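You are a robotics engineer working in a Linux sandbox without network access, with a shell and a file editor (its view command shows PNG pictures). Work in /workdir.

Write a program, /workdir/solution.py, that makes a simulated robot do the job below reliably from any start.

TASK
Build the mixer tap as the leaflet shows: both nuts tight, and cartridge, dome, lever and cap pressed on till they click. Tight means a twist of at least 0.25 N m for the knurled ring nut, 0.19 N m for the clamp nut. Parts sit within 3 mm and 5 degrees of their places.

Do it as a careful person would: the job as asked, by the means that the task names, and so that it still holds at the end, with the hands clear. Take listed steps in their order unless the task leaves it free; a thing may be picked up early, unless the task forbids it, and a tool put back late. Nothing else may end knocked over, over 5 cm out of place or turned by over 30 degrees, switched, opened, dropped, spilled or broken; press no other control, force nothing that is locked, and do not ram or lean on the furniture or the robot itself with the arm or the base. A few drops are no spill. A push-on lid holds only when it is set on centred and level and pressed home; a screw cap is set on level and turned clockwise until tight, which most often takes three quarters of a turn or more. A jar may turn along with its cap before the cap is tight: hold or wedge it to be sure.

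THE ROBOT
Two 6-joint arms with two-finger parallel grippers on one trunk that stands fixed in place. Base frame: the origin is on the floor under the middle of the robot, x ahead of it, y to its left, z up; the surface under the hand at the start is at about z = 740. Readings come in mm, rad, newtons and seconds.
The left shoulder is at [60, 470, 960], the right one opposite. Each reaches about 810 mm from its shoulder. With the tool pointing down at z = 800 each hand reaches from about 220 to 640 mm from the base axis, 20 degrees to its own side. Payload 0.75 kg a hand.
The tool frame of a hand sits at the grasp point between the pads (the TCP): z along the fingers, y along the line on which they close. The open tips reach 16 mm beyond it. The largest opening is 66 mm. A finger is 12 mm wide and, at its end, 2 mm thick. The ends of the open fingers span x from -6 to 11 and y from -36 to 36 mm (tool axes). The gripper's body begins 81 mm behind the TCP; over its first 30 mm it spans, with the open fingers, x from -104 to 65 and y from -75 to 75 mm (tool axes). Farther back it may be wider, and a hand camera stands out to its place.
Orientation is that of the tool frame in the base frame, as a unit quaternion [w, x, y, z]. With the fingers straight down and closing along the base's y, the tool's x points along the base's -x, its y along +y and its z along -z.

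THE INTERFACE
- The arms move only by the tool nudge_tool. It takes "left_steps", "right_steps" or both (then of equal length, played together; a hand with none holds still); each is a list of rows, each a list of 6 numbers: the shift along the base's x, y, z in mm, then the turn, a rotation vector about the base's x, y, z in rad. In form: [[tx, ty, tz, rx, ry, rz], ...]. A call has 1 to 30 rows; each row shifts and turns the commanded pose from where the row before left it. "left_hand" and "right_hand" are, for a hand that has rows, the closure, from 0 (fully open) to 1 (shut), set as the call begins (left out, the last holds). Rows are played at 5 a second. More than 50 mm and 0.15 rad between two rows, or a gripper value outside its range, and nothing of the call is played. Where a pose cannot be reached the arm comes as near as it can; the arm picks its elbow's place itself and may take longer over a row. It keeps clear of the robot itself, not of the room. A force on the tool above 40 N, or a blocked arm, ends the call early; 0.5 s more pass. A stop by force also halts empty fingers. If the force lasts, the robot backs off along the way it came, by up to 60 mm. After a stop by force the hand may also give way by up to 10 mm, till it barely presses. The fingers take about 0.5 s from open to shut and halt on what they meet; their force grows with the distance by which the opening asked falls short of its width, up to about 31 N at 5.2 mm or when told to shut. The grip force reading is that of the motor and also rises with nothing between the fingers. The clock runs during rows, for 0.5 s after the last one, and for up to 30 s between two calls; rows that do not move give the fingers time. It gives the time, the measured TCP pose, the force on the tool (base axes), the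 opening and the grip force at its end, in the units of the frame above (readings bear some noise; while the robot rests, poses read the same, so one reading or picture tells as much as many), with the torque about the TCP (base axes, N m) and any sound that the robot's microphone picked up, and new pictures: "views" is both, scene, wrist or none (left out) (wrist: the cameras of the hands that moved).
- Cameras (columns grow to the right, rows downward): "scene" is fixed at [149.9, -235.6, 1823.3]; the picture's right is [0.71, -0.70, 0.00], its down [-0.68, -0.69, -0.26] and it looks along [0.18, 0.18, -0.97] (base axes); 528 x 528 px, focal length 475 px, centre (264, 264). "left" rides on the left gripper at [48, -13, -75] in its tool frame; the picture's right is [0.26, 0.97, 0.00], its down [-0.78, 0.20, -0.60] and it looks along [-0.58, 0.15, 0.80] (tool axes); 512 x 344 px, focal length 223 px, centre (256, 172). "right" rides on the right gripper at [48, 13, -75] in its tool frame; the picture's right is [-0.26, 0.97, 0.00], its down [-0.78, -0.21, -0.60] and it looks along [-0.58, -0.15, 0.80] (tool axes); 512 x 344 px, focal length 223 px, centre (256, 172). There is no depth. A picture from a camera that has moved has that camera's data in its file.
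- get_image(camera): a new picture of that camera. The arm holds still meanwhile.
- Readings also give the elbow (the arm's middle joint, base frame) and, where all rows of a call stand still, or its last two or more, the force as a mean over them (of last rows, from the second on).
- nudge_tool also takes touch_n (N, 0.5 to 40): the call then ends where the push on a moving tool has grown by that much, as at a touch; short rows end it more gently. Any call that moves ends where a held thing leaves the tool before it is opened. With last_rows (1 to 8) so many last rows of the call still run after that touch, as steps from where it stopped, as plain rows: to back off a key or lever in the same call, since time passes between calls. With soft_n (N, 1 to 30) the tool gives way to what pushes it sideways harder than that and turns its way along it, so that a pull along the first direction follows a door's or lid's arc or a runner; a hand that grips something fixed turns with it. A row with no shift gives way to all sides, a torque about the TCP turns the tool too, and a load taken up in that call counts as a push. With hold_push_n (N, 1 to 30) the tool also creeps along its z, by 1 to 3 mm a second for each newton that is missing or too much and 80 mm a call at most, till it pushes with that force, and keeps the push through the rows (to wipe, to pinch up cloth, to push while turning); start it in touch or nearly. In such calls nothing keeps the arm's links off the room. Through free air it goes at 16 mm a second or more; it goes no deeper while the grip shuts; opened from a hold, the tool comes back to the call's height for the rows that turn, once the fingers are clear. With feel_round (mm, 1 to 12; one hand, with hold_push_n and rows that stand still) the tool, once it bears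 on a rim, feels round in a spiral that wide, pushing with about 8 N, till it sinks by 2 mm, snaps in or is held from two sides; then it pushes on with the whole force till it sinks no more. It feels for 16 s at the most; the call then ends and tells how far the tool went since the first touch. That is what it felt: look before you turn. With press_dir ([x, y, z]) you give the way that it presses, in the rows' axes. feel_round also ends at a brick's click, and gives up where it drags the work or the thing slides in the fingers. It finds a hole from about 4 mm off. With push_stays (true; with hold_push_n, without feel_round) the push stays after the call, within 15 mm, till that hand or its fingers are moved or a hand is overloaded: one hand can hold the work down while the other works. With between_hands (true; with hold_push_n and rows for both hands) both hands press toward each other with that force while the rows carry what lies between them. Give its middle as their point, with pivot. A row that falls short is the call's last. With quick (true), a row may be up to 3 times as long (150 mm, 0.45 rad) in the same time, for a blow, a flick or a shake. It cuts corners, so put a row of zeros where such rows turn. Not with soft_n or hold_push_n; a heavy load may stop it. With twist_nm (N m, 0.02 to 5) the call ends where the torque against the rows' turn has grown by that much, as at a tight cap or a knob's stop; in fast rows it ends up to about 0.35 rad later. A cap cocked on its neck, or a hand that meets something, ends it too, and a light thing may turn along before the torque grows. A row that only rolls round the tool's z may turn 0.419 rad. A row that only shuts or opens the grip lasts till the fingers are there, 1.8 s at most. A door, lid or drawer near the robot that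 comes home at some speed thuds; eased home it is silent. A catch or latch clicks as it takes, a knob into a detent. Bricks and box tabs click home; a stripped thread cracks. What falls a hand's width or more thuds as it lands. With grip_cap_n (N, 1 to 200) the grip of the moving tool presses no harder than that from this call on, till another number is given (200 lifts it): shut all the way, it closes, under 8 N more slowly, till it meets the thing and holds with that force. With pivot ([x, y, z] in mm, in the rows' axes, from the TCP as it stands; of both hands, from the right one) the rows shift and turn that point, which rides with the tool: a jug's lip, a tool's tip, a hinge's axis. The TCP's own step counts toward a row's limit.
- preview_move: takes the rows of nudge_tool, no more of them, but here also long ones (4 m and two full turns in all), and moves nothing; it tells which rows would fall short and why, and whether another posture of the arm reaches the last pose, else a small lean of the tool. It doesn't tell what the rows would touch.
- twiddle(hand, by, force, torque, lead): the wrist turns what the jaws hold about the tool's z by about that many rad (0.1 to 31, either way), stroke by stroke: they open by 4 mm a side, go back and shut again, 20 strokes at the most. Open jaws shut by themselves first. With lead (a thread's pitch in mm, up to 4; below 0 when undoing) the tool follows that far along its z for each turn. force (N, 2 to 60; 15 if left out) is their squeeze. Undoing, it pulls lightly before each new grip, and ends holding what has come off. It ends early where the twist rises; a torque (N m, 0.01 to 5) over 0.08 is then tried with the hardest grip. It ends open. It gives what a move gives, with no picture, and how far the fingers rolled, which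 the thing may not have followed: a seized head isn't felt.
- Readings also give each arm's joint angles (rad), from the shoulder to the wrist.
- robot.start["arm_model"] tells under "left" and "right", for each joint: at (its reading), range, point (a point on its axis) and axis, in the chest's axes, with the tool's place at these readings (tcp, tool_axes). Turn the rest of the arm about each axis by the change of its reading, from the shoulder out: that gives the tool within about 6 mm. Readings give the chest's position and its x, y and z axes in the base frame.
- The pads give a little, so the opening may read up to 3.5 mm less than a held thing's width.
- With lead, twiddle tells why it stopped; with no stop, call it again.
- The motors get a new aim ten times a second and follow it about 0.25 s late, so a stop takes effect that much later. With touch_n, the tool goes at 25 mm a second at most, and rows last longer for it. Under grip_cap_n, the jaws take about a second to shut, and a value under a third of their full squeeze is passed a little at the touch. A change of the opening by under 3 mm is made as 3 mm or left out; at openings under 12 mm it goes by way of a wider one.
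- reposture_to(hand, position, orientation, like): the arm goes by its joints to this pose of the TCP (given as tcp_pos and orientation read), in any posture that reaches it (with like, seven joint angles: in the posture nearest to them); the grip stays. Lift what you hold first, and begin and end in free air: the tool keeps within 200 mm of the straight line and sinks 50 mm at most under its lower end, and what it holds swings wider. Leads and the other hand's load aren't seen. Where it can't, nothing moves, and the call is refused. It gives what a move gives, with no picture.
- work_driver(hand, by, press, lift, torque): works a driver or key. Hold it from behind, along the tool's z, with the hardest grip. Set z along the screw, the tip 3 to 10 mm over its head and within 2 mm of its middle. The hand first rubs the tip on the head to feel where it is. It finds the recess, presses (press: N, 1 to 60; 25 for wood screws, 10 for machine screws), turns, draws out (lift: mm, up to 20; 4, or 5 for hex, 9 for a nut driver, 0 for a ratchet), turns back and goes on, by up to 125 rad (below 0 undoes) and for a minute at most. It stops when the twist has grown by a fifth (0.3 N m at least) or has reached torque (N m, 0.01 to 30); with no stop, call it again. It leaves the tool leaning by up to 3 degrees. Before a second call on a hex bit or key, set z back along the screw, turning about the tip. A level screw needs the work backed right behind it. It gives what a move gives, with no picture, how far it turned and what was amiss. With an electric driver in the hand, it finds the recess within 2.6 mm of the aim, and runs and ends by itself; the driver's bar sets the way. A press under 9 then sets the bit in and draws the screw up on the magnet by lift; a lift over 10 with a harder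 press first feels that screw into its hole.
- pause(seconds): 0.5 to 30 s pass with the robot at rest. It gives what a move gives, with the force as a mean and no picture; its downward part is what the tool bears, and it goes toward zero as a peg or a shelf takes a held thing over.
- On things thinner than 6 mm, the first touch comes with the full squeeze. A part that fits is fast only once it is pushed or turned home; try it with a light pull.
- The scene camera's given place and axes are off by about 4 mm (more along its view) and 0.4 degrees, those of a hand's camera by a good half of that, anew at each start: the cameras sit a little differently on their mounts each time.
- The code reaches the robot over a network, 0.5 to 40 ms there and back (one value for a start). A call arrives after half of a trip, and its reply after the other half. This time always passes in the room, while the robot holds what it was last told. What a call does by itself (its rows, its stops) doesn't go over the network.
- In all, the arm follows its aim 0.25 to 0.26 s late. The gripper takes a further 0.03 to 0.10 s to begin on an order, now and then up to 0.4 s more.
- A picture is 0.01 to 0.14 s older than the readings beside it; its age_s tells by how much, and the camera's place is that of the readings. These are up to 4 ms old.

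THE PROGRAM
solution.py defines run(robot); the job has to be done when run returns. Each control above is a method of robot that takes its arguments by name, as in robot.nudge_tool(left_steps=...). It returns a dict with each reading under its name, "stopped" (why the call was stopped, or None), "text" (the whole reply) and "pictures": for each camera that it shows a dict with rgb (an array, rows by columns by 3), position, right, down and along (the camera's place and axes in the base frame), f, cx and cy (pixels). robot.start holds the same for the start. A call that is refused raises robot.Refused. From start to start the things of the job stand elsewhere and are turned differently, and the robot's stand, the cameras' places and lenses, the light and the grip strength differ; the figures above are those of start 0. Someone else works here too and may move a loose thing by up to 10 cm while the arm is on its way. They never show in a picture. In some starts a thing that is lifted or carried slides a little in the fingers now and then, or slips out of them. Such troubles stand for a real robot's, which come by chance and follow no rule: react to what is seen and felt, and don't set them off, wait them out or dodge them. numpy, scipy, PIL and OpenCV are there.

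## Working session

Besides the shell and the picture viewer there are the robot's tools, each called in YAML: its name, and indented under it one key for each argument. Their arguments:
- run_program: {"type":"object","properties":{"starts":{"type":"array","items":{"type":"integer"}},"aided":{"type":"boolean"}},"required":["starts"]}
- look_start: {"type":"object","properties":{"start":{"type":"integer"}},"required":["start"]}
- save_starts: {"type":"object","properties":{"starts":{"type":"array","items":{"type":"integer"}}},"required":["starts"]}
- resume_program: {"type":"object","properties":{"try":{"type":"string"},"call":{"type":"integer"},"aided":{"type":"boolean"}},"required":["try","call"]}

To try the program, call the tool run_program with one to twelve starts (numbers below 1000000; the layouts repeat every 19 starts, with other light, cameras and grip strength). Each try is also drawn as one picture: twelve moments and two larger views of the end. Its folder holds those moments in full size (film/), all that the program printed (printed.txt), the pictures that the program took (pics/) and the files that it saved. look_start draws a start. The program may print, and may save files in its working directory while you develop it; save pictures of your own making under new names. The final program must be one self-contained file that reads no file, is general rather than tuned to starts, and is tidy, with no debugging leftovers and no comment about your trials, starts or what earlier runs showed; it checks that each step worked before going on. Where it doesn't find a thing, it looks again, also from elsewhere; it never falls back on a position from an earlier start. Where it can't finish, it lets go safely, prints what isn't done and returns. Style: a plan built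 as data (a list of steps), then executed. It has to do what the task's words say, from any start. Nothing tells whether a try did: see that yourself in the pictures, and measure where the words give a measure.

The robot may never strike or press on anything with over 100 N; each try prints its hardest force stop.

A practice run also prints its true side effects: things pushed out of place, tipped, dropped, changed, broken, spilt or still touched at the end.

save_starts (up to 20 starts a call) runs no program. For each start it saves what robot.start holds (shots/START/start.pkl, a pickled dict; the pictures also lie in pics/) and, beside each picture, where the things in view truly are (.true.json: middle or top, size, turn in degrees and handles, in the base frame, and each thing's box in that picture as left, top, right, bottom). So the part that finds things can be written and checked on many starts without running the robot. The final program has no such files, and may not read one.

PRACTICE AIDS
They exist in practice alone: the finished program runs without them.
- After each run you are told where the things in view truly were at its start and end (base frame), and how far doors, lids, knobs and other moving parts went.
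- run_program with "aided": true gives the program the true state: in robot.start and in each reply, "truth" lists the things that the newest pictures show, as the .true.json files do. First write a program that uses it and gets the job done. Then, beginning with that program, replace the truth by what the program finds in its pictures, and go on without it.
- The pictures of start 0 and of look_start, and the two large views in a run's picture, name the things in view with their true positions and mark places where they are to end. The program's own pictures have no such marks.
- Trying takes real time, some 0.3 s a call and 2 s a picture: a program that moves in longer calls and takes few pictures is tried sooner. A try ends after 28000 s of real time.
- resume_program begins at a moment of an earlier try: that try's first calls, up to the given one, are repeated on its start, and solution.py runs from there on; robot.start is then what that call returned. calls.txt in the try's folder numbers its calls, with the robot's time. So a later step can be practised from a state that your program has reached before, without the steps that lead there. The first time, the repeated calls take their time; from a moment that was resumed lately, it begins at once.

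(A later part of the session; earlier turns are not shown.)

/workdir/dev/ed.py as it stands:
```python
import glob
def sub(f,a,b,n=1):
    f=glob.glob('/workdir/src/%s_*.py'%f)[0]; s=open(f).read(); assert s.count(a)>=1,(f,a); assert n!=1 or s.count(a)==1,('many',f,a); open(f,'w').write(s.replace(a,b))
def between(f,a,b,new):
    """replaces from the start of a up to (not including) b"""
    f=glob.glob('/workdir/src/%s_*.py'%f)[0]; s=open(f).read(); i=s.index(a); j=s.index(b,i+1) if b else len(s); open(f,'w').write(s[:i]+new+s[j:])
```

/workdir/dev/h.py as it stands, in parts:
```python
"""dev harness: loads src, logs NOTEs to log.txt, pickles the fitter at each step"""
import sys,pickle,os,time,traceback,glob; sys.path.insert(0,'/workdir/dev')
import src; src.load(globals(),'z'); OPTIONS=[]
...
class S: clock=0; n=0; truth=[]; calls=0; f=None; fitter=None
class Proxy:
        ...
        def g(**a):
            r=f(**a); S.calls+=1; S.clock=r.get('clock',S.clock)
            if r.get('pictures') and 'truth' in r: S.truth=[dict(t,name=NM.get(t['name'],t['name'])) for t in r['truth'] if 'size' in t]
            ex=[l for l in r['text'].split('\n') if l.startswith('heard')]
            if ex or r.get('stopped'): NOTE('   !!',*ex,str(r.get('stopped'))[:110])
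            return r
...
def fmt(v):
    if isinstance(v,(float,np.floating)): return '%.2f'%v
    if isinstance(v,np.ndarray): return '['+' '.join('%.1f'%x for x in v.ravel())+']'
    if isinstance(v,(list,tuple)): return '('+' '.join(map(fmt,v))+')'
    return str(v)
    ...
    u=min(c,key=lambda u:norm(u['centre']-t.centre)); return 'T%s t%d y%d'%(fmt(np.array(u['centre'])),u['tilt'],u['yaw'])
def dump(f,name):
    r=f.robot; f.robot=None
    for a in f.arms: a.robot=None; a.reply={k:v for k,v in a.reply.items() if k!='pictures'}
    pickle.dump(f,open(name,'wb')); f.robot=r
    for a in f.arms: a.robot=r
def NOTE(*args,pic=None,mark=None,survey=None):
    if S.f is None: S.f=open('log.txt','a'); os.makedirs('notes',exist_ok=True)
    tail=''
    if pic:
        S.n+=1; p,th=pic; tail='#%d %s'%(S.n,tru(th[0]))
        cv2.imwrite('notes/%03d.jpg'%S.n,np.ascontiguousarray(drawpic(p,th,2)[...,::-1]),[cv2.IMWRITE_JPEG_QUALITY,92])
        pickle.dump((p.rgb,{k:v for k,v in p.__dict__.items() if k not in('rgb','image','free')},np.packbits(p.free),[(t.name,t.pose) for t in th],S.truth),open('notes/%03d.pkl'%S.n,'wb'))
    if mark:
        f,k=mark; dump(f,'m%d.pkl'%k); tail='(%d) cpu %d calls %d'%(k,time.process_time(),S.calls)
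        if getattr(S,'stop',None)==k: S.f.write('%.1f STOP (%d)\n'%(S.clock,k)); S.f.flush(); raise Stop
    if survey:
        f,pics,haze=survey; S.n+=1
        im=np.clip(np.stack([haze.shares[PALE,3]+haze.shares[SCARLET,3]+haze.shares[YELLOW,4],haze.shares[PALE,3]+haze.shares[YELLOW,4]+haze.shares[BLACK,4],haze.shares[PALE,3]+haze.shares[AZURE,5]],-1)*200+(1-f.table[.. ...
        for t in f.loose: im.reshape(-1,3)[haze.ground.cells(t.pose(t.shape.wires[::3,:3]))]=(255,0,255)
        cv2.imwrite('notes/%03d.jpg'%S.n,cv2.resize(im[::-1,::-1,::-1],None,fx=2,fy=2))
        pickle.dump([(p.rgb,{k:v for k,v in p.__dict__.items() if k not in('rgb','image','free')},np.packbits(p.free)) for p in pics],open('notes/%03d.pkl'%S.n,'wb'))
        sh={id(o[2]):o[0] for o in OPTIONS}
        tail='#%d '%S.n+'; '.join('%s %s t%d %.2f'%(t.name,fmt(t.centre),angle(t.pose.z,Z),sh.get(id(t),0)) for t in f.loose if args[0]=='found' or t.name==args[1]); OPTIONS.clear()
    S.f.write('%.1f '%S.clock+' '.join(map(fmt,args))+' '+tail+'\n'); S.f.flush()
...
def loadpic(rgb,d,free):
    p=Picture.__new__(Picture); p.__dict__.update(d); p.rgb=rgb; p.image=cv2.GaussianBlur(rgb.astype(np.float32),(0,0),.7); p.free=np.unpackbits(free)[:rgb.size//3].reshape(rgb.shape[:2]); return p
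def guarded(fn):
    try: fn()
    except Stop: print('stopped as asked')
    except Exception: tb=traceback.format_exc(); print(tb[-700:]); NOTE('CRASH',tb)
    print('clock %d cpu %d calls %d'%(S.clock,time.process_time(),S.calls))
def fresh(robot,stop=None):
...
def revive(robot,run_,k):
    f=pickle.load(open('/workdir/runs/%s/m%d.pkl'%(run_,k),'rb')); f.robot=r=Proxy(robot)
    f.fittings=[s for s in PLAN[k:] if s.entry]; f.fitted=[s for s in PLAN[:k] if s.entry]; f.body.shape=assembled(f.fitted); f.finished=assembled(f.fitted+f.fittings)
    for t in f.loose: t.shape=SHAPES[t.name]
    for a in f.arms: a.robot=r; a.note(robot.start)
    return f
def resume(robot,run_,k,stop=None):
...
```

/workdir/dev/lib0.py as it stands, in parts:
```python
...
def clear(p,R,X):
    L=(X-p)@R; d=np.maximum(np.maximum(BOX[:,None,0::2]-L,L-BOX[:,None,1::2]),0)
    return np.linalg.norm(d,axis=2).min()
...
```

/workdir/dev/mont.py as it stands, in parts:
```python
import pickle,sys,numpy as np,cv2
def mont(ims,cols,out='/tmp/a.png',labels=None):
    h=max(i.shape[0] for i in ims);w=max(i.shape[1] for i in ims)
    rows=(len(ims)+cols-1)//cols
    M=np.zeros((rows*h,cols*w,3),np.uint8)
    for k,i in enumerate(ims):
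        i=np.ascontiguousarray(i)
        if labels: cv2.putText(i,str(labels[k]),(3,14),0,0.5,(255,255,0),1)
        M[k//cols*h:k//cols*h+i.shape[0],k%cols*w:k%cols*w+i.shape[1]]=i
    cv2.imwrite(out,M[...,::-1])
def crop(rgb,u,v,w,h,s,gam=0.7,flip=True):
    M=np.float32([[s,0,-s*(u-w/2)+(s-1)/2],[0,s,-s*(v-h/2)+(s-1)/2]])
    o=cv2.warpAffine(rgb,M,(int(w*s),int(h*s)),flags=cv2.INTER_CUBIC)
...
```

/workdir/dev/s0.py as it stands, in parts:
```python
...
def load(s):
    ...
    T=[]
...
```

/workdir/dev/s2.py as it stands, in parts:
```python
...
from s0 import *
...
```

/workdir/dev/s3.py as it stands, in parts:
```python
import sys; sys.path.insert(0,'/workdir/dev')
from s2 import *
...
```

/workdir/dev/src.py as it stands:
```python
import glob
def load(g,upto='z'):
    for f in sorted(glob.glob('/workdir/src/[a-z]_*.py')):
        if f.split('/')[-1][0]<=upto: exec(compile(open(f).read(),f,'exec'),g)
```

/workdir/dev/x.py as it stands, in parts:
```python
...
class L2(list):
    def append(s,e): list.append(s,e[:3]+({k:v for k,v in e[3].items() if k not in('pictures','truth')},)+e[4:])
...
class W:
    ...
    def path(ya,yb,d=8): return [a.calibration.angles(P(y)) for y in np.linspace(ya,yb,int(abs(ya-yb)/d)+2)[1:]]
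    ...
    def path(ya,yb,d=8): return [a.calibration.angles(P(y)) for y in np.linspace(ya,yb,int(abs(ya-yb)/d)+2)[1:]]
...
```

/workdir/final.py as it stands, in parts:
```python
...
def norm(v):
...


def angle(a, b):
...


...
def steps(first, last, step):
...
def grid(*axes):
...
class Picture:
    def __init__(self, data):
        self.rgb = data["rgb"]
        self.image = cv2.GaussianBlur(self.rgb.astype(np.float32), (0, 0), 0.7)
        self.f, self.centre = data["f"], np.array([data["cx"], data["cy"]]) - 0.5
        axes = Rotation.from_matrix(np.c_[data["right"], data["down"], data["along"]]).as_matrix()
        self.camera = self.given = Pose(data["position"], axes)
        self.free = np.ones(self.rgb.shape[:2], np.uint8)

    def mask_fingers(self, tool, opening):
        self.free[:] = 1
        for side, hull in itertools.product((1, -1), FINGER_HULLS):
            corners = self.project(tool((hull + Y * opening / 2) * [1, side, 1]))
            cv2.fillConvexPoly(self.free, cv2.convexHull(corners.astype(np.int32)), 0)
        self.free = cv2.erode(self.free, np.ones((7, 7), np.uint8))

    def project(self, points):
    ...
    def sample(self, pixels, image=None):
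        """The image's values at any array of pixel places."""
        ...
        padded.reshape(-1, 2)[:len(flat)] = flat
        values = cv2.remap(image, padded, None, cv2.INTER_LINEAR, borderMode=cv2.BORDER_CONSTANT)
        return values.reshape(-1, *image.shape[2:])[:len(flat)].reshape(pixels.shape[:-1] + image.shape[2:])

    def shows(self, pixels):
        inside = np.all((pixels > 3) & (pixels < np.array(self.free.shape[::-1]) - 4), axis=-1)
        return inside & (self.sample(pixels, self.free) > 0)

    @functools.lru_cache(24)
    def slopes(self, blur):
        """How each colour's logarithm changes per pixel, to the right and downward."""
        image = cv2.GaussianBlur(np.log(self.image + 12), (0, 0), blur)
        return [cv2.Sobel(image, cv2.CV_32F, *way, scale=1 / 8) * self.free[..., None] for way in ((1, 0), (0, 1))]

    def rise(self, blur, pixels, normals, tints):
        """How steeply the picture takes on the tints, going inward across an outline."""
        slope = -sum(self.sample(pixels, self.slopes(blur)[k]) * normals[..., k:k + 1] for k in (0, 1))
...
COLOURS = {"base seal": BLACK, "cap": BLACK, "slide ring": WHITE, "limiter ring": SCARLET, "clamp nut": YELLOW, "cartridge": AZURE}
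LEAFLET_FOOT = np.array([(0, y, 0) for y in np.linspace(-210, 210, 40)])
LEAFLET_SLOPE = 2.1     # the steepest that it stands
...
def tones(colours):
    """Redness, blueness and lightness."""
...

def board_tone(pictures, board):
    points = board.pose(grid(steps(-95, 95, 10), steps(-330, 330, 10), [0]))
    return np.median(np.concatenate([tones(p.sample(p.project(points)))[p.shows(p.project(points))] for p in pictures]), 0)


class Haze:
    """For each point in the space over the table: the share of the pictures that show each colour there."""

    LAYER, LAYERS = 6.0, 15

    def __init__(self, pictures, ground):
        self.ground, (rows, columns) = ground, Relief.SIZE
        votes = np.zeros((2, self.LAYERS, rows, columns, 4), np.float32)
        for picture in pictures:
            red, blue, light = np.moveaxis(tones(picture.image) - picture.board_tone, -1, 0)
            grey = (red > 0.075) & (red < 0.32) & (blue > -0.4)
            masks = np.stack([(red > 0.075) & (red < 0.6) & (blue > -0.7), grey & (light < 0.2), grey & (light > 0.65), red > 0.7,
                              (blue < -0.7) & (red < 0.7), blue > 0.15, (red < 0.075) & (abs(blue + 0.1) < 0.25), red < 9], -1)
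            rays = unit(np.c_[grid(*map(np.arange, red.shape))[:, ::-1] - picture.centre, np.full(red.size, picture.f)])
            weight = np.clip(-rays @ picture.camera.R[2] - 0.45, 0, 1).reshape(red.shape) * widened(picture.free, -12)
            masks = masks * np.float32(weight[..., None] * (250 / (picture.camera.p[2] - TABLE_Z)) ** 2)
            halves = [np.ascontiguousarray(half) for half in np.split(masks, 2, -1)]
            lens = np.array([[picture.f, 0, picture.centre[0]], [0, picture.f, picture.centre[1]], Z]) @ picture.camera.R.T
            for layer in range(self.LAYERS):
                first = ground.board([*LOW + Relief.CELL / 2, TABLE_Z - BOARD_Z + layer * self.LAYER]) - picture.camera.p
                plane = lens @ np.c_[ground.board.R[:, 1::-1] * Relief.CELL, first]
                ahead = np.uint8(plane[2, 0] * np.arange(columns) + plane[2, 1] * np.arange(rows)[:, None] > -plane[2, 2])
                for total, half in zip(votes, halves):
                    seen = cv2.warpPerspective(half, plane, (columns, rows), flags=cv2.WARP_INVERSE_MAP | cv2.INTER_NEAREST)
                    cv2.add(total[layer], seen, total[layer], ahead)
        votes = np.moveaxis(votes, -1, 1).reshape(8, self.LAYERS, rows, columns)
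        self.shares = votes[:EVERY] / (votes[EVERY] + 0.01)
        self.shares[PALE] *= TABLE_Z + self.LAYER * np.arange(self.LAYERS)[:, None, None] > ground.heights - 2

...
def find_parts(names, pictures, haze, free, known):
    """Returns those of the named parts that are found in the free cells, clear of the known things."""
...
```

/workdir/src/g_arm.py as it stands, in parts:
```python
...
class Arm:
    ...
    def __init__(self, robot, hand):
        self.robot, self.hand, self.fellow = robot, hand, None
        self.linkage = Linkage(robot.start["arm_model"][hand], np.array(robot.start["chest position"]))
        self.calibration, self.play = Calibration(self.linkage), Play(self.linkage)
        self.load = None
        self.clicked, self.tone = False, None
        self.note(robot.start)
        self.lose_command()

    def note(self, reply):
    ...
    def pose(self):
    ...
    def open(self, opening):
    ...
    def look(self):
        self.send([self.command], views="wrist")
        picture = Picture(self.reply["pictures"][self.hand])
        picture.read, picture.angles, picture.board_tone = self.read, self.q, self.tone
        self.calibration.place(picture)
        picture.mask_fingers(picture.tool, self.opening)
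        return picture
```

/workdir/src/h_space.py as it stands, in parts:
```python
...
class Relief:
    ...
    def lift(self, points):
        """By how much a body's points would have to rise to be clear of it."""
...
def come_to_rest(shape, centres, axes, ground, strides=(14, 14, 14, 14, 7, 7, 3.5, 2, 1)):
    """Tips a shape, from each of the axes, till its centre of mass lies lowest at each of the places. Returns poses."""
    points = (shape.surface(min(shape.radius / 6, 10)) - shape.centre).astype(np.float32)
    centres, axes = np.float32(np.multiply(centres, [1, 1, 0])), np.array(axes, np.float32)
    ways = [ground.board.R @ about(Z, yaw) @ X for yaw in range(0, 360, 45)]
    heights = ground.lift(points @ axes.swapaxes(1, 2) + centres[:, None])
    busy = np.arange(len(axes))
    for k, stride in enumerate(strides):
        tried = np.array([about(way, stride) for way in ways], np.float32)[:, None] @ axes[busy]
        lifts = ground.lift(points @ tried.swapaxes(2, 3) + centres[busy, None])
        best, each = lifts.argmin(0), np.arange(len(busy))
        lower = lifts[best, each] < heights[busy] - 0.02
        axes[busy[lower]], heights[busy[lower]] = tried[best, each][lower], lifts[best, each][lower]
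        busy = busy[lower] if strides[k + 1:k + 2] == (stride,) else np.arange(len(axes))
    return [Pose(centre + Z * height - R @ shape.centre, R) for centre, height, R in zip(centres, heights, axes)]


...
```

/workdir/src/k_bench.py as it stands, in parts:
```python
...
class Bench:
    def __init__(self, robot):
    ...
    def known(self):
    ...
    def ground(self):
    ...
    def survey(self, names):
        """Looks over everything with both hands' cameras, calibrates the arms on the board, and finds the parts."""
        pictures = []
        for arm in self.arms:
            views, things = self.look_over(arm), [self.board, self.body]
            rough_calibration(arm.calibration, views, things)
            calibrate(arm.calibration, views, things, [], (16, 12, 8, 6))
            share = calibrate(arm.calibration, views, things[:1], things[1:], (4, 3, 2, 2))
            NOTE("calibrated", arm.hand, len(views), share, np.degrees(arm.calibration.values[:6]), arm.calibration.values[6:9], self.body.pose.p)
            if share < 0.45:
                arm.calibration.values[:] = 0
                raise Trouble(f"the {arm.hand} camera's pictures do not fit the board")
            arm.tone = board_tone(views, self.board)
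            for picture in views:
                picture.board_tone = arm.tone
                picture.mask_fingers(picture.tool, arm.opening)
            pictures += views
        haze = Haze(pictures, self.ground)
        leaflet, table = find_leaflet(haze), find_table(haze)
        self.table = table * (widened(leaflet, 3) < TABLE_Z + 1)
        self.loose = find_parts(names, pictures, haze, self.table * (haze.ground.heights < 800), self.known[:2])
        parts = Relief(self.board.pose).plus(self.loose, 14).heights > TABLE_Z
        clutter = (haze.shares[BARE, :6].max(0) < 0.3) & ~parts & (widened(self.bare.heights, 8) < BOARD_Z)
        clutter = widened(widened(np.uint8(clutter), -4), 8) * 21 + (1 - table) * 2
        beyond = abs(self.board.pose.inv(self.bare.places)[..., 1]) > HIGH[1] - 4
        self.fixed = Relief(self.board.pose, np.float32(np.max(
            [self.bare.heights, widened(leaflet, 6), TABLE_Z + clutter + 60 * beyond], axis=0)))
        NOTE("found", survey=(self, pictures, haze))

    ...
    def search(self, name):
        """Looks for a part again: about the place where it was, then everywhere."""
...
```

```bash
cd /workdir; cat > /tmp/w/e4.py <<'E'
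import sys; sys.path.insert(0,'/workdir/dev')
from ed import *
sub('d','''    def __init__(self, data):
        self.rgb = data["rgb"]
        self.image = cv2.GaussianBlur(self.rgb.astype(np.float32), (0, 0), 0.7)
''','''    def __init__(self, data, gains=1):
        self.rgb = data["rgb"]
        self.balance(gains)
''')
sub('d','''    def mask_fingers(self''','''    def balance(self, gains):
        self.image = cv2.GaussianBlur(self.rgb * np.float32(gains), (0, 0), 0.7)

    def mask_fingers(self''')
sub('d','lru_cache(24)','lru_cache(10)')
between('i','def board_tone(','class Haze','''def white_balance(pictures, board):
    """The gains that give the board its standard colour, whatever the light and the camera's cast."""
    points = board.pose(grid(steps(-95, 95, 10), steps(-330, 330, 10), [0]))
    colours = np.concatenate([p.sample(p.project(points), p.rgb)[p.shows(p.project(points))] for p in pictures])
    return BOARD_COLOUR / np.exp(np.median(np.log(colours + 0.5) - np.log(colours + 0.5)[:, 1:2], 0)) / np.median(colours[:, 1])


''')
sub('i','LEAFLET_FOOT = np','BOARD_COLOUR = np.array([73, 78, 82])\nLEAFLET_FOOT = np')
sub('i','tones(picture.image) - picture.board_tone','tones(picture.image) - np.float32(tones(BOARD_COLOUR))')
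sub('i','''        votes = np.moveaxis(votes, -1, 1).reshape(8, self.LAYERS, rows, columns)
        self.shares = votes[:EVERY] / (votes[EVERY] + 0.01)
''','''        votes[1, ..., 3] += 0.01
        self.shares = np.empty((EVERY, self.LAYERS, rows, columns), np.float16)
        for colour, shares in enumerate(self.shares):
            shares[:] = votes[colour // 4, ..., colour % 4] / votes[1, ..., 3]
''')
sub('k','''            arm.tone = board_tone(views, self.board)
            for picture in views:
                picture.board_tone = arm.tone
''','''            arm.gains = white_balance(views, self.board)
            for picture in views:
                picture.balance(arm.gains)
''')
sub('g','self.clicked, self.tone = False, None','self.clicked, self.gains = False, 1')
sub('g','''        picture = Picture(self.reply["pictures"][self.hand])
        picture.read, picture.angles, picture.board_tone = self.read, self.q, self.tone
''','''        picture = Picture(self.reply["pictures"][self.hand], self.gains)
        picture.read, picture.angles = self.read, self.q
''')
E
python3 /tmp/w/e4.py; grep -n "shares" src/*.py | cut -c1-160; cat dev/s3.py | head -40; cat dev/all.sh
```

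```text
src/i_find.py:65:        self.shares = np.empty((EVERY, self.LAYERS, rows, columns), np.float16)
src/i_find.py:66:        for colour, shares in enumerate(self.shares):
src/i_find.py:67:            shares[:] = votes[colour // 4, ..., colour % 4] / votes[1, ..., 3]
src/i_find.py:68:        self.shares[PALE] *= TABLE_Z + self.LAYER * np.arange(self.LAYERS)[:, None, None] > ground.heights - 2
src/i_find.py:76:        inside, outside = (sum(self.shares[colour].take(self.voxels(points + k * ways)) for k in side) for side in zip(*across))
src/i_find.py:86:        origin, shares = self.ground.board([1, 1, TABLE_Z - BOARD_Z]), self.shares[colour]
src/i_find.py:89:        return (shares.take(voxels + inside, mode="clip") - shares.take(voxels + outside, mode="clip")).mean(1)
src/i_find.py:109:    bare = widened(widened(np.uint8(haze.shares[BARE, 1] > 0.7), -10), 10)
src/i_find.py:128:    hazy = widened((haze.shares[colour, :11].max(0) > 0.5) * free, min(shape.radius, 28))
src/i_find.py:250:        haze.shares[:BARE] *= free * (1 - taken)
src/k_bench.py:127:        clutter = (haze.shares[BARE, :6].max(0) < 0.3) & ~parts & (widened(self.bare.heights, 8) < BOARD_Z)
import sys; sys.path.insert(0,'/workdir/dev')
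from s2 import *
NAMES=['base seal','base ring','slide ring','slide ring','spout','ring nut','cartridge','clamp nut','limiter ring','dome','lever','cap']
def bbc(t):
    P=t.shape.surface(4); return t.pose((P.min(0)+P.max(0))/2+[1.5*(t.name=='spout'),0,0])
def prep(s):
    pics,board,body,T,arms=D=cached(s); n=len(load(s)[0]['pics']['left'])
    for ps in (pics[:n],pics[n:]):
        tone=board_tone(ps,board)
        for p in ps: p.board_tone=tone
    ground=bare_ground(board.pose).plus([body]); haze=Haze(pics,ground); leaf=find_leaflet(haze)
    free=find_table(haze)*(widened(np.float32(leaf),3)<TABLE_Z+1)*(ground.heights<800)
    return D,haze,leaf,free
def report(s,found,T):
    out=[]
    for t in T:
        if t['name'] not in NAMES: continue
        c=[f for f in found if f.name==t['name']]; f=min(c,key=lambda f:norm(bbc(f)-t['centre'])) if c else None
        d=norm(bbc(f)-t['centre']) if f else 999; tl=angle(f.pose.z,Z) if f else 0
        if t['name'] in EITHER_WAY_UP: tl=min(tl,180-tl)
        o=[o for o in OPTIONS if o[2] is f]; rival=max([o2[0] for o2 in OPTIONS if o2[2].name==t['name'] and all(norm(o2[2].centre-g.centre)>15 for g in c)]+[0])
        bad=d>3 or abs(tl-t['tilt'])>4
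        if bad:
            near=[o2[0] for o2 in OPTIONS if o2[2].name==t['name'] and norm(bbc(o2[2])-t['centre'])<6]
            out.append('\n   BAD %s d%.1f tilt %.0f/%d sh %.2f near %s'%(t['name'],d,tl,t['tilt'],o[0][0] if o else 0,np.round(near,2)))
        elif o[0][0]<.55 or d>2.3: out.append('%s %.1f/%.2f/%.2f'%(t['name'],d,o[0][0],rival))
    for n in ('base ring','ring nut'):
        t=[t for t in T if t['name']==n][0]; out.append('|'+'/'.join('%.2f'%max([o[0] for o in OPTIONS if o[2].name==m and norm(o[2].centre-t['centre'])<6]+[0]) for m in ('base ring','ring nut')))
    print(s,' '.join(out))
if __name__=='__main__':
    ims=[]
    for s in map(int,sys.argv[1:]):
        t0=time.process_time(); (pics,board,body,T,arms),haze,leaf,free=prep(s); t1=time.process_time()
        OPTIONS.clear(); found=find_parts(NAMES,pics,haze,free,[board,body]); print('cpu %.1f %.1f'%(t1-t0,time.process_time()-t1),end=' '); report(s,found,T)
        im=np.clip(np.stack([haze.shares[PALE,3]+haze.shares[SCARLET,3]+haze.shares[YELLOW,4],haze.shares[PALE,3]+haze.shares[YELLOW,4]+haze.shares[BLACK,4],haze.shares[PALE,3]+haze.shares[AZURE,5]],-1)*200+(1-free[...,None])*[0,0,55],0,255).astype(np.uint8)
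        for f in found: im.reshape(-1,3)[haze.ground.cells(f.pose(f.shape.wires[::3,:3]))]=(255,0,255)
        ims.append(cv2.resize(im[::-1,::-1],None,fx=1.4,fy=1.4))
    mont(ims,2)
# usage: all.sh script starts...
export OMP_NUM_THREADS=1 OPENBLAS_NUM_THREADS=1; sc=$1; shift; A=();B=();k=0
for s in "$@"; do if ((k%2)); then A+=($s); else B+=($s); fi; k=$((k+1)); done
python3 /workdir/dev/$sc ${A[@]} > /tmp/o2 2>&1 & python3 /workdir/dev/$sc ${B[@]} 2>&1; wait; cat /tmp/o2
```

```bash
cd /workdir; python3 - <<'E'
import sys; sys.path.insert(0,'/workdir/dev')
from ed import *
sub('i','rows, columns), np.float16)','rows, columns), np.float32)')
s=open('dev/h.py').read()
s=s.replace("{k:v for k,v in p.__dict__.items() if k not in('rgb','image','free')}","meta(p)")
s=s.replace("def dump(f,name):","def meta(p): return dict({k:v for k,v in p.__dict__.items() if k not in('rgb','image','free')},gains=p.image.mean((0,1),dtype=float)/p.rgb.mean((0,1)))\ndef gains_of(tone): return BOARD_COLOUR/(np.exp(tone[2]+np.array([tone[0],0,tone[1]]))-4)\ndef dump(f,name):")
s=s.replace("p.image=cv2.GaussianBlur(rgb.astype(np.float32),(0,0),.7);","p.balance(d['gains'] if 'gains' in d else gains_of(d['board_tone']));")
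s=s.replace("    for a in f.arms: a.robot=r; a.note(robot.start)\n","    for a in f.arms:\n        a.robot=r; a.note(robot.start)\n        if not hasattr(a,'gains'): a.gains=gains_of(a.tone)\n")
s=s.replace("print('clock %d cpu %d calls %d'%(S.clock,time.process_time(),S.calls))","print('clock %d cpu %d calls %d rss %d'%(S.clock,time.process_time(),S.calls,resource.getrusage(0).ru_maxrss/1024))")
s=s.replace("import sys,pickle,","import resource,sys,pickle,")
open('dev/h.py','w').write(s)
E
cat > dev/s5.py <<'E'
"""s5.py runs...: finder regression on the surveys of runs; env RED = board red"""
import sys; sys.path.insert(0,'/workdir/dev')
from h import *
NAMES=[s.part for s in PLAN if s.entry]
if 'RED' in os.environ: BOARD_COLOUR[0]=int(os.environ['RED'])
for run in sys.argv[1:]:
    d=glob.glob('/workdir/runs/'+run.replace('_','_start'))[0]; t0=time.process_time()
    pics=[loadpic(*x) for x in pickle.load(open(d+'/notes/001.pkl','rb'))]; f=pickle.load(open(d+'/m1.pkl','rb'))
    for t in f.loose: t.shape=SHAPES[t.name]
    m0=resource.getrusage(0).ru_maxrss/1024; haze=Haze(pics,f.ground); m1=resource.getrusage(0).ru_maxrss/1024; OPTIONS.clear()
    found=find_parts(NAMES,pics,haze,f.table*(haze.ground.heights<800),f.known[:2]); out=[]
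    for t in found:
        old=[u for u in f.loose if u.name==t.name and norm(u.centre-t.centre)<4 and angle(u.pose.z,t.pose.z)<8]
        sh=[o[0] for o in OPTIONS if o[2] is t][0]
        rival=max([o[0] for o in OPTIONS if o[2].name==t.name and all(norm(o[2].centre-g.centre)>15 for g in found)]+[0])
        if not old: out.append('NEW %s %s t%d %.2f'%(t.name,fmt(t.centre),angle(t.pose.z,Z),sh))
        elif t.name not in COLOURS or sh<.6 or rival>.3: out.append('%s %d/%d'%(t.name[:6],sh*100,rival*100))
    print(run,len(found),'; '.join(out),'| cpu %d rss %d %d %d'%(time.process_time()-t0,m0,m1,resource.getrusage(0).ru_maxrss/1024),flush=True); del haze,pics
E
cd /tmp/w; R="036_65 036_61 036_67 036_69 036_70 036_68 035_40 035_44 036_57 036_66"; RED=73 bash /workdir/dev/all.sh s5.py $R;  RED=76 bash /workdir/dev/all.sh s5.py $R
```

```text
036_65 12 lever 68/29; spout 59/34; base r 88/19; ring n 84/19; NEW dome [465.3 -295.2 773.0] t0 0.77 | cpu 39 rss 144 294 577
036_67 12 base s 59/12; cartri 58/0; spout 57/33; lever 58/31; dome 59/17; NEW ring nut [433.9 246.8 757.5] t32 0.61; NEW base ring [580.4 39.4 758.7] t28 0.55 | cpu 37 rss 577 577 610
036_70 12 lever 66/29; spout 56/24; base r 90/15; ring n 79/14; dome 75/12 | cpu 36 rss 610 610 616
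035_40 12 cartri 58/8; lever 75/46; spout 40/28; base r 89/19; dome 80/13; ring n 65/18 | cpu 28 rss 616 616 616
036_57 12 lever 71/39; spout 47/30; ring n 74/17; dome 55/15; base r 75/19 | cpu 27 rss 616 616 616
036_61 12 lever 64/34; spout 50/23; base r 82/15; dome 64/15; ring n 65/17 | cpu 39 rss 144 290 567
036_69 12 spout 52/26; lever 58/39; base r 84/6; ring n 67/13; dome 65/18 | cpu 38 rss 567 567 612
036_68 12 cap 76/49; lever 64/30; spout 51/32; base r 88/19; dome 79/21; ring n 62/27 | cpu 35 rss 612 612 624
035_44 12 spout 51/35; lever 53/32; ring n 86/15; base r 79/18; dome 77/16 | cpu 28 rss 624 624 624
036_66 12 base s 57/12; cartri 51/8; lever 55/24; spout 47/32; base r 86/21; ring n 85/24; dome 50/20 | cpu 28 rss 624 624 624
036_65 12 lever 69/30; spout 60/28; base r 87/18; ring n 81/21; NEW dome [465.3 -295.2 773.0] t0 0.78 | cpu 30 rss 144 294 578
036_67 12 base s 59/0; cartri 58/11; spout 59/34; lever 59/31; dome 63/17; NEW ring nut [433.9 246.8 757.6] t32 0.61; NEW base ring [580.4 39.4 758.8] t28 0.56 | cpu 27 rss 578 578 593
036_70 12 spout 58/25; lever 65/30; base r 89/17; ring n 82/17; dome 77/12 | cpu 30 rss 593 593 599
035_40 12 cartri 58/7; lever 76/42; spout 42/30; base r 89/20; dome 80/13; ring n 63/19 | cpu 31 rss 599 599 607
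036_57 12 lever 72/38; spout 47/31; ring n 63/17; dome 56/16; base r 73/19 | cpu 33 rss 607 607 611
036_61 12 lever 67/25; spout 54/23; base r 88/23; dome 67/16; ring n 70/18 | cpu 28 rss 144 294 567
036_69 12 spout 56/28; lever 63/40; base r 88/5; ring n 74/14; dome 70/18 | cpu 30 rss 567 567 620
036_68 12 lever 63/31; spout 51/33; base r 88/23; dome 80/21; ring n 62/29 | cpu 33 rss 620 620 633
035_44 12 spout 51/35; lever 51/32; ring n 87/16; base r 78/19; dome 78/16 | cpu 29 rss 633 633 634
036_66 12 base s 57/12; cartri 51/8; spout 51/32; lever 56/25; base r 88/19; ring n 85/25; dome 55/24 | cpu 34 rss 634 634 634
```

```bash
cd /workdir; python3 - <<'E'
import sys; sys.path.insert(0,'/workdir/dev')
from ed import *
sub('i','np.array([73, 78, 82])','np.array([75, 78, 82])')
sub('h','lifts = ground.lift(points @ tried.swapaxes(2, 3) + centres[busy, None])','lifts = np.array([ground.lift(points @ each.swapaxes(1, 2) + centres[busy, None]) for each in tried])')
E
cd /tmp/w; bash /workdir/dev/all.sh s5.py 036_65 036_61; cut -c1-175 /workdir/runs/036_start66/log.txt | sed -n '/make room/,/fit the upper/p' | grep -v " at \| lower "
```

```text
036_65 12 lever 69/29; spout 59/27; base r 87/18; ring n 82/21; NEW dome [465.3 -295.2 773.0] t0 0.78 | cpu 31 rss 144 294 300
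036_61 12 lever 67/24; spout 53/23; base r 86/24; dome 67/14; ring n 69/17 | cpu 30 rss 144 290 296
277.0 STEP make room for the spout (5) cpu 62 calls 132
277.0 pick right dome (0 -30 0) [293.4 -47.3 767.7] tilt 31.77 slant 1.90 
291.8 see dome 0.51 [-0.6 -0.6 -0.1] [-0.2 0.9 -0.2] #13 T[297.0 -43.0 767.0] t27 y-118
305.0 set down dome [259.8 -133.8 740.0] tilt 0.00 slant 30.00 
310.6 load dome 54.20 0.51 [2.6 -0.2 -0.5] [0.4 3.6 1.5] #14 T[266.0 -132.0 785.0] t4 y-1
318.3 down [3.0 -0.8 20.5] [1.2 1.8 3.6] 
324.5 see dome 0.04 [0.6 0.1 -0.0] [0.0 0.0 -0.0] #15 T[251.0 -121.0 756.0] t0 y-2
344.4 searched dome False (([246.6 -125.4 756.9] 0.01)) #16 dome [246.6 -125.4 756.9] t0 0.62
344.4 STEP fit the spout (6) cpu 72 calls 162
344.4 pick right spout (0 -15 255) [474.0 -178.7 789.5] tilt 1.63 slant 13.37 
356.8 see spout 0.55 [2.7 0.6 -1.3] [0.5 -1.7 -0.4] #17 T[478.0 -200.0 787.0] t0 y0
385.3 load spout 54.60 0.48 [9.8 0.0 0.5] [-0.0 10.6 -0.0] #18 T[357.0 13.0 933.0] t13 y-92
385.3 body 0.63 plate 40.39 [0.8 -0.2 -0.0] -0.14 #19 T[441.0 1.0 820.0] t0 y-90
385.3 TROUBLE the spout sits askew in the fingers 
388.1 set down spout [259.7 -41.3 743.3] tilt 6.88 slant 17.33 
400.1 load spout 54.60 0.63 [-0.2 0.0 -0.1] [0.1 -0.1 0.1] #20 T[270.0 44.0 801.0] t15 y179
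408.9 down [0.6 -4.8 3.4] [-5.9 -11.9 -0.9] 
414.8 see spout 0.63 [-2.2 0.2 -0.0] [-0.0 0.0 -3.1] #21 T[270.0 44.0 762.0] t8 y177
414.8 pick left spout (0 -15 105) [263.6 15.6 768.9] tilt 6.88 slant 18.67 
429.8 see spout 0.61 [0.2 0.3 0.0] [-0.0 -0.0 -0.2] #22 T[270.0 44.0 762.0] t8 y177
441.8    !! stopped in row 6 (left hand): the held thing left the tool; the commanded pose is now the measured one 
441.8 TROUBLE the left arm was stopped: stopped in row 6 (left hand): the held thing left the tool; the commanded pose is now the measured one 
472.7 searched spout False (([260.2 14.7 768.7] 6.94)) #23 spout [260.2 14.7 768.7] t6 0.58
472.7 pick left spout (0 -15 105) [260.2 14.7 768.7] tilt 6.94 slant 18.72 
491.1 see spout 0.65 [0.5 0.9 0.0] [-0.0 -0.0 1.0] #24 T[266.0 44.0 762.0] t8 y178
514.7 load spout 55.20 0.38 [0.9 0.0 -0.2] [0.1 0.6 0.4] #25 T[356.0 4.0 932.0] t2 y-91
514.7 body 0.75 plate 48.68 [-0.3 0.3 -0.0] -0.44 #26 T[441.0 1.0 820.0] t0 y-90
516.7 over left (0 -15 105) 13.93 [0.3 0.4 133.4 0.3 0.1] 
538.3 STEP fit the upper slide ring (7) cpu 82 calls 247
```

```bash
cd /workdir; cut -c1-175 runs/036_start66/log.txt | sed -n '/tighten the clamp/,/set the lever/p' | grep -v " lower \| press "; grep -h " at \[\| down \[" runs/036_start*/log.txt runs/035_start4*/log.txt| python3 -c "
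import sys,re,numpy as np
for l in sys.stdin:
    v=np.array(re.search(r'\[(.*?)\]',l)[1].split(),float)
    if np.linalg.norm(v)>3.5: print(l.strip())
"
```

```text
1010.9 STEP tighten the clamp nut (14) cpu 95 calls 476
1027.1 body 0.47 plate 106.08 [-0.1 -0.7 0.0] -1.94 #54 T[436.0 -8.0 820.0] t0 y-92
1030.9 body 0.37 plate 39.71 [0.8 0.8 0.0] -2.11 #55 T[436.0 -8.0 820.0] t0 y-92
1040.7 TROUBLE the fingers closed to 23 mm on the clamp nut 
1059.0 body 0.48 plate 128.17 [-0.2 0.1 0.0] -1.90 #56 T[437.0 -8.0 820.0] t0 y-92
1062.8 body 0.35 plate 38.84 [0.4 0.9 0.0] -1.77 #57 T[437.0 -8.0 820.0] t0 y-92
1093.4 turn 174 slant 10.44 twist -0.01 0.09 [-11.9 -14.9 0.5] 
1097.1 body 0.35 plate 41.88 [0.5 0.4 0.0] -1.93 #58 T[437.0 -8.0 820.0] t0 y-92
1114.5 turn 294 slant 10.10 twist 0.01 0.10 [-12.0 -14.9 0.8] 
1118.2 body 0.35 plate 44.86 [0.3 0.5 0.0] -2.01 #59 T[437.0 -8.0 820.0] t0 y-92
1134.0 turn 414 slant 10.09 twist -0.01 0.08 [-11.1 -15.4 0.5] 
1137.8 body 0.36 plate 42.87 [0.5 0.6 0.0] -1.95 #60 T[437.0 -8.0 820.0] t0 y-92
1155.1 turn 534 slant 10.86 twist 0.01 0.10 [-7.2 -9.5 0.3] 
1158.7 body 0.36 plate 40.83 [0.7 0.4 0.0] -1.75 #61 T[437.0 -8.0 820.0] t0 y-92
1175.9 turn 654 slant 10.00 twist -0.01 0.09 [-12.9 -16.2 0.2] 
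1179.5 body 0.36 plate 41.96 [0.7 0.2 0.0] -1.67 #62 T[436.0 -8.0 820.0] t0 y-92
1197.4 turn 774 slant 10.19 twist 0.01 0.07 [-8.8 -12.3 1.7] 
1201.0 body 0.41 plate 44.74 [0.7 0.3 0.0] -1.74 #63 T[436.0 -8.0 820.0] t0 y-92
1218.9 turn 894 slant 10.07 twist 0.02 0.09 [-7.3 -8.9 -0.2] 
1222.5 body 0.42 plate 43.77 [-0.0 0.1 0.0] -1.87 #64 T[436.0 -8.0 820.0] t0 y-92
1237.5 turn 1014 slant 10.33 twist -0.00 0.13 [-12.7 -16.2 0.5] 
1241.2 body 0.46 plate 41.96 [0.0 0.2 0.0] -1.86 #65 T[437.0 -8.0 820.0] t0 y-92
1259.5    !! stopped in row 21 (right hand): the torque grew by the amount asked; the commanded pose is now the measured on 
1263.0 body 0.45 plate 40.85 [-0.2 -0.0 0.0] -1.81 #66 T[437.0 -8.0 820.0] t0 y-92
1276.7    !! stopped in row 3 (right hand): the torque grew by the amount asked; the commanded pose is now the measured one 
1278.2 careful 1146 twist 0.36 0.37 [17.6 17.1 0.4] 
1279.8 careful 1152 twist 0.71 0.74 [16.3 14.5 1.0] 
1285.0 STEP fit the limiter ring (15) cpu 100 calls 606
1285.0 pick right limiter ring (0 10 0) [343.2 -118.9 760.1] tilt 0.00 slant 10.00 
1291.9 see limiter ring 0.68 [-4.0 -4.3 0.0] [0.0 -0.0 -0.0] #67 T[344.0 -119.0 760.0] t0 y-90
1303.0 at [0.2 0.7 -0.4] [-1.2 -0.7 0.8] 
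1314.1 load limiter ring 30.70 0.55 [-0.5 -0.4 0.2] [-0.0 -2.5 0.0] #68 T[437.0 -8.0 940.0] t0 y-108
1314.1 body 0.52 plate 40.44 [-0.3 -0.2 0.0] -1.92 #69 T[436.0 -8.0 820.0] t0 y-92
1320.3 over right (0 10 0) 7.41 [0.1 0.4 171.8 -0.1 0.4] 
1330.2 STEP set the dome on (16) cpu 102 calls 631
1330.2 pick right dome (0 -15 0) [246.6 -125.4 756.9] tilt 0.01 slant 15.00 
1339.2 see dome 0.74 [-0.4 0.1 -0.0] [-0.0 -0.0 0.0] #70 T[251.0 -121.0 756.0] t0 y-2
1352.5 at [-5.9 -3.1 25.3] [-0.5 -0.9 2.3] 
1354.6 TROUBLE the fingers closed to 0 mm on the dome 
1379.0 searched dome False (([246.5 -125.5 756.9] 0.01)) #71 dome [246.5 -125.5 756.9] t0 0.61
1379.0 pick right dome (0 -15 0) [246.5 -125.5 756.9] tilt 0.01 slant 15.00 
1389.7 see dome 0.73 [-0.2 0.2 -0.0] [-0.0 -0.0 0.0] #72 T[251.0 -121.0 756.0] t0 y-2
1403.5 at [-4.1 2.0 28.5] [-2.7 -6.8 3.2] 
1406.0 TROUBLE the fingers closed to 0 mm on the dome 
1430.7 searched dome False (([246.6 -125.3 756.9] 0.01)) #73 dome [246.6 -125.3 756.9] t0 0.60
1430.7 pick right dome (0 -15 0) [246.6 -125.3 756.9] tilt 0.01 slant 15.00 
1444.3 see dome 0.73 [-0.5 0.0 -0.0] [-0.0 -0.0 -0.0] #74 T[251.0 -121.0 756.0] t0 y-2
1459.5 at [0.3 1.1 12.2] [-3.5 -8.7 2.6] 
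1474.6 load dome 54.60 0.42 [0.3 0.1 -1.9] [-0.0 1.1 -0.0] #75 T[459.0 -24.0 958.0] t5 y118
1474.6 body 0.63 plate 60.43 [0.0 -0.0 0.0] -1.79 #76 T[436.0 -8.0 820.0] t0 y-92
1485.2 over right (0 -15 0) 14.29 [0.8 -0.3 172.9 -0.7 -0.2] 
1488.8 wiggle 9 [-4.3 -5.5 158.6 -1.9 1.4] [13.3 13.6 3.1] 
1494.3 wiggle 9 [-2.5 -5.0 139.2 -1.4 1.0] [14.0 14.7 4.4] 
1497.8 wiggle 9 [-0.3 -5.0 130.5 -1.4 0.5] [12.1 13.3 1.2] 
1501.3 wiggle 9 [-0.6 -1.8 121.7 -0.5 0.1] [11.1 11.6 -0.8] 
1517.6 STEP click the dome home (17) cpu 117 calls 732
1527.8 body 0.58 plate 124.53 [-2.8 -3.0 0.0] -2.02 #77 T[434.0 -11.0 820.0] t0 y-92
1553.0    !! heard: snap None 
1557.2 STEP set the lever on (18) cpu 117 calls 756
392.8 down [1.5 -0.0 5.7] [-10.6 -3.3 8.8]
318.3 down [3.0 -0.8 20.5] [1.2 1.8 3.6]
408.9 down [0.6 -4.8 3.4] [-5.9 -11.9 -0.9]
1352.5 at [-5.9 -3.1 25.3] [-0.5 -0.9 2.3]
1403.5 at [-4.1 2.0 28.5] [-2.7 -6.8 3.2]
1459.5 at [0.3 1.1 12.2] [-3.5 -8.7 2.6]
1605.8 at [4.8 3.8 6.0] [-7.2 -4.7 2.1]
1721.6 down [-3.9 1.2 5.6] [4.6 3.1 8.0]
1751.7 at [-0.2 2.7 2.4] [-6.4 -3.1 2.3]
509.7 down [11.5 -7.2 30.5] [-9.2 -5.4 -1.3]
585.0 down [12.4 -2.7 16.0] [-6.2 -2.9 -0.1]
```

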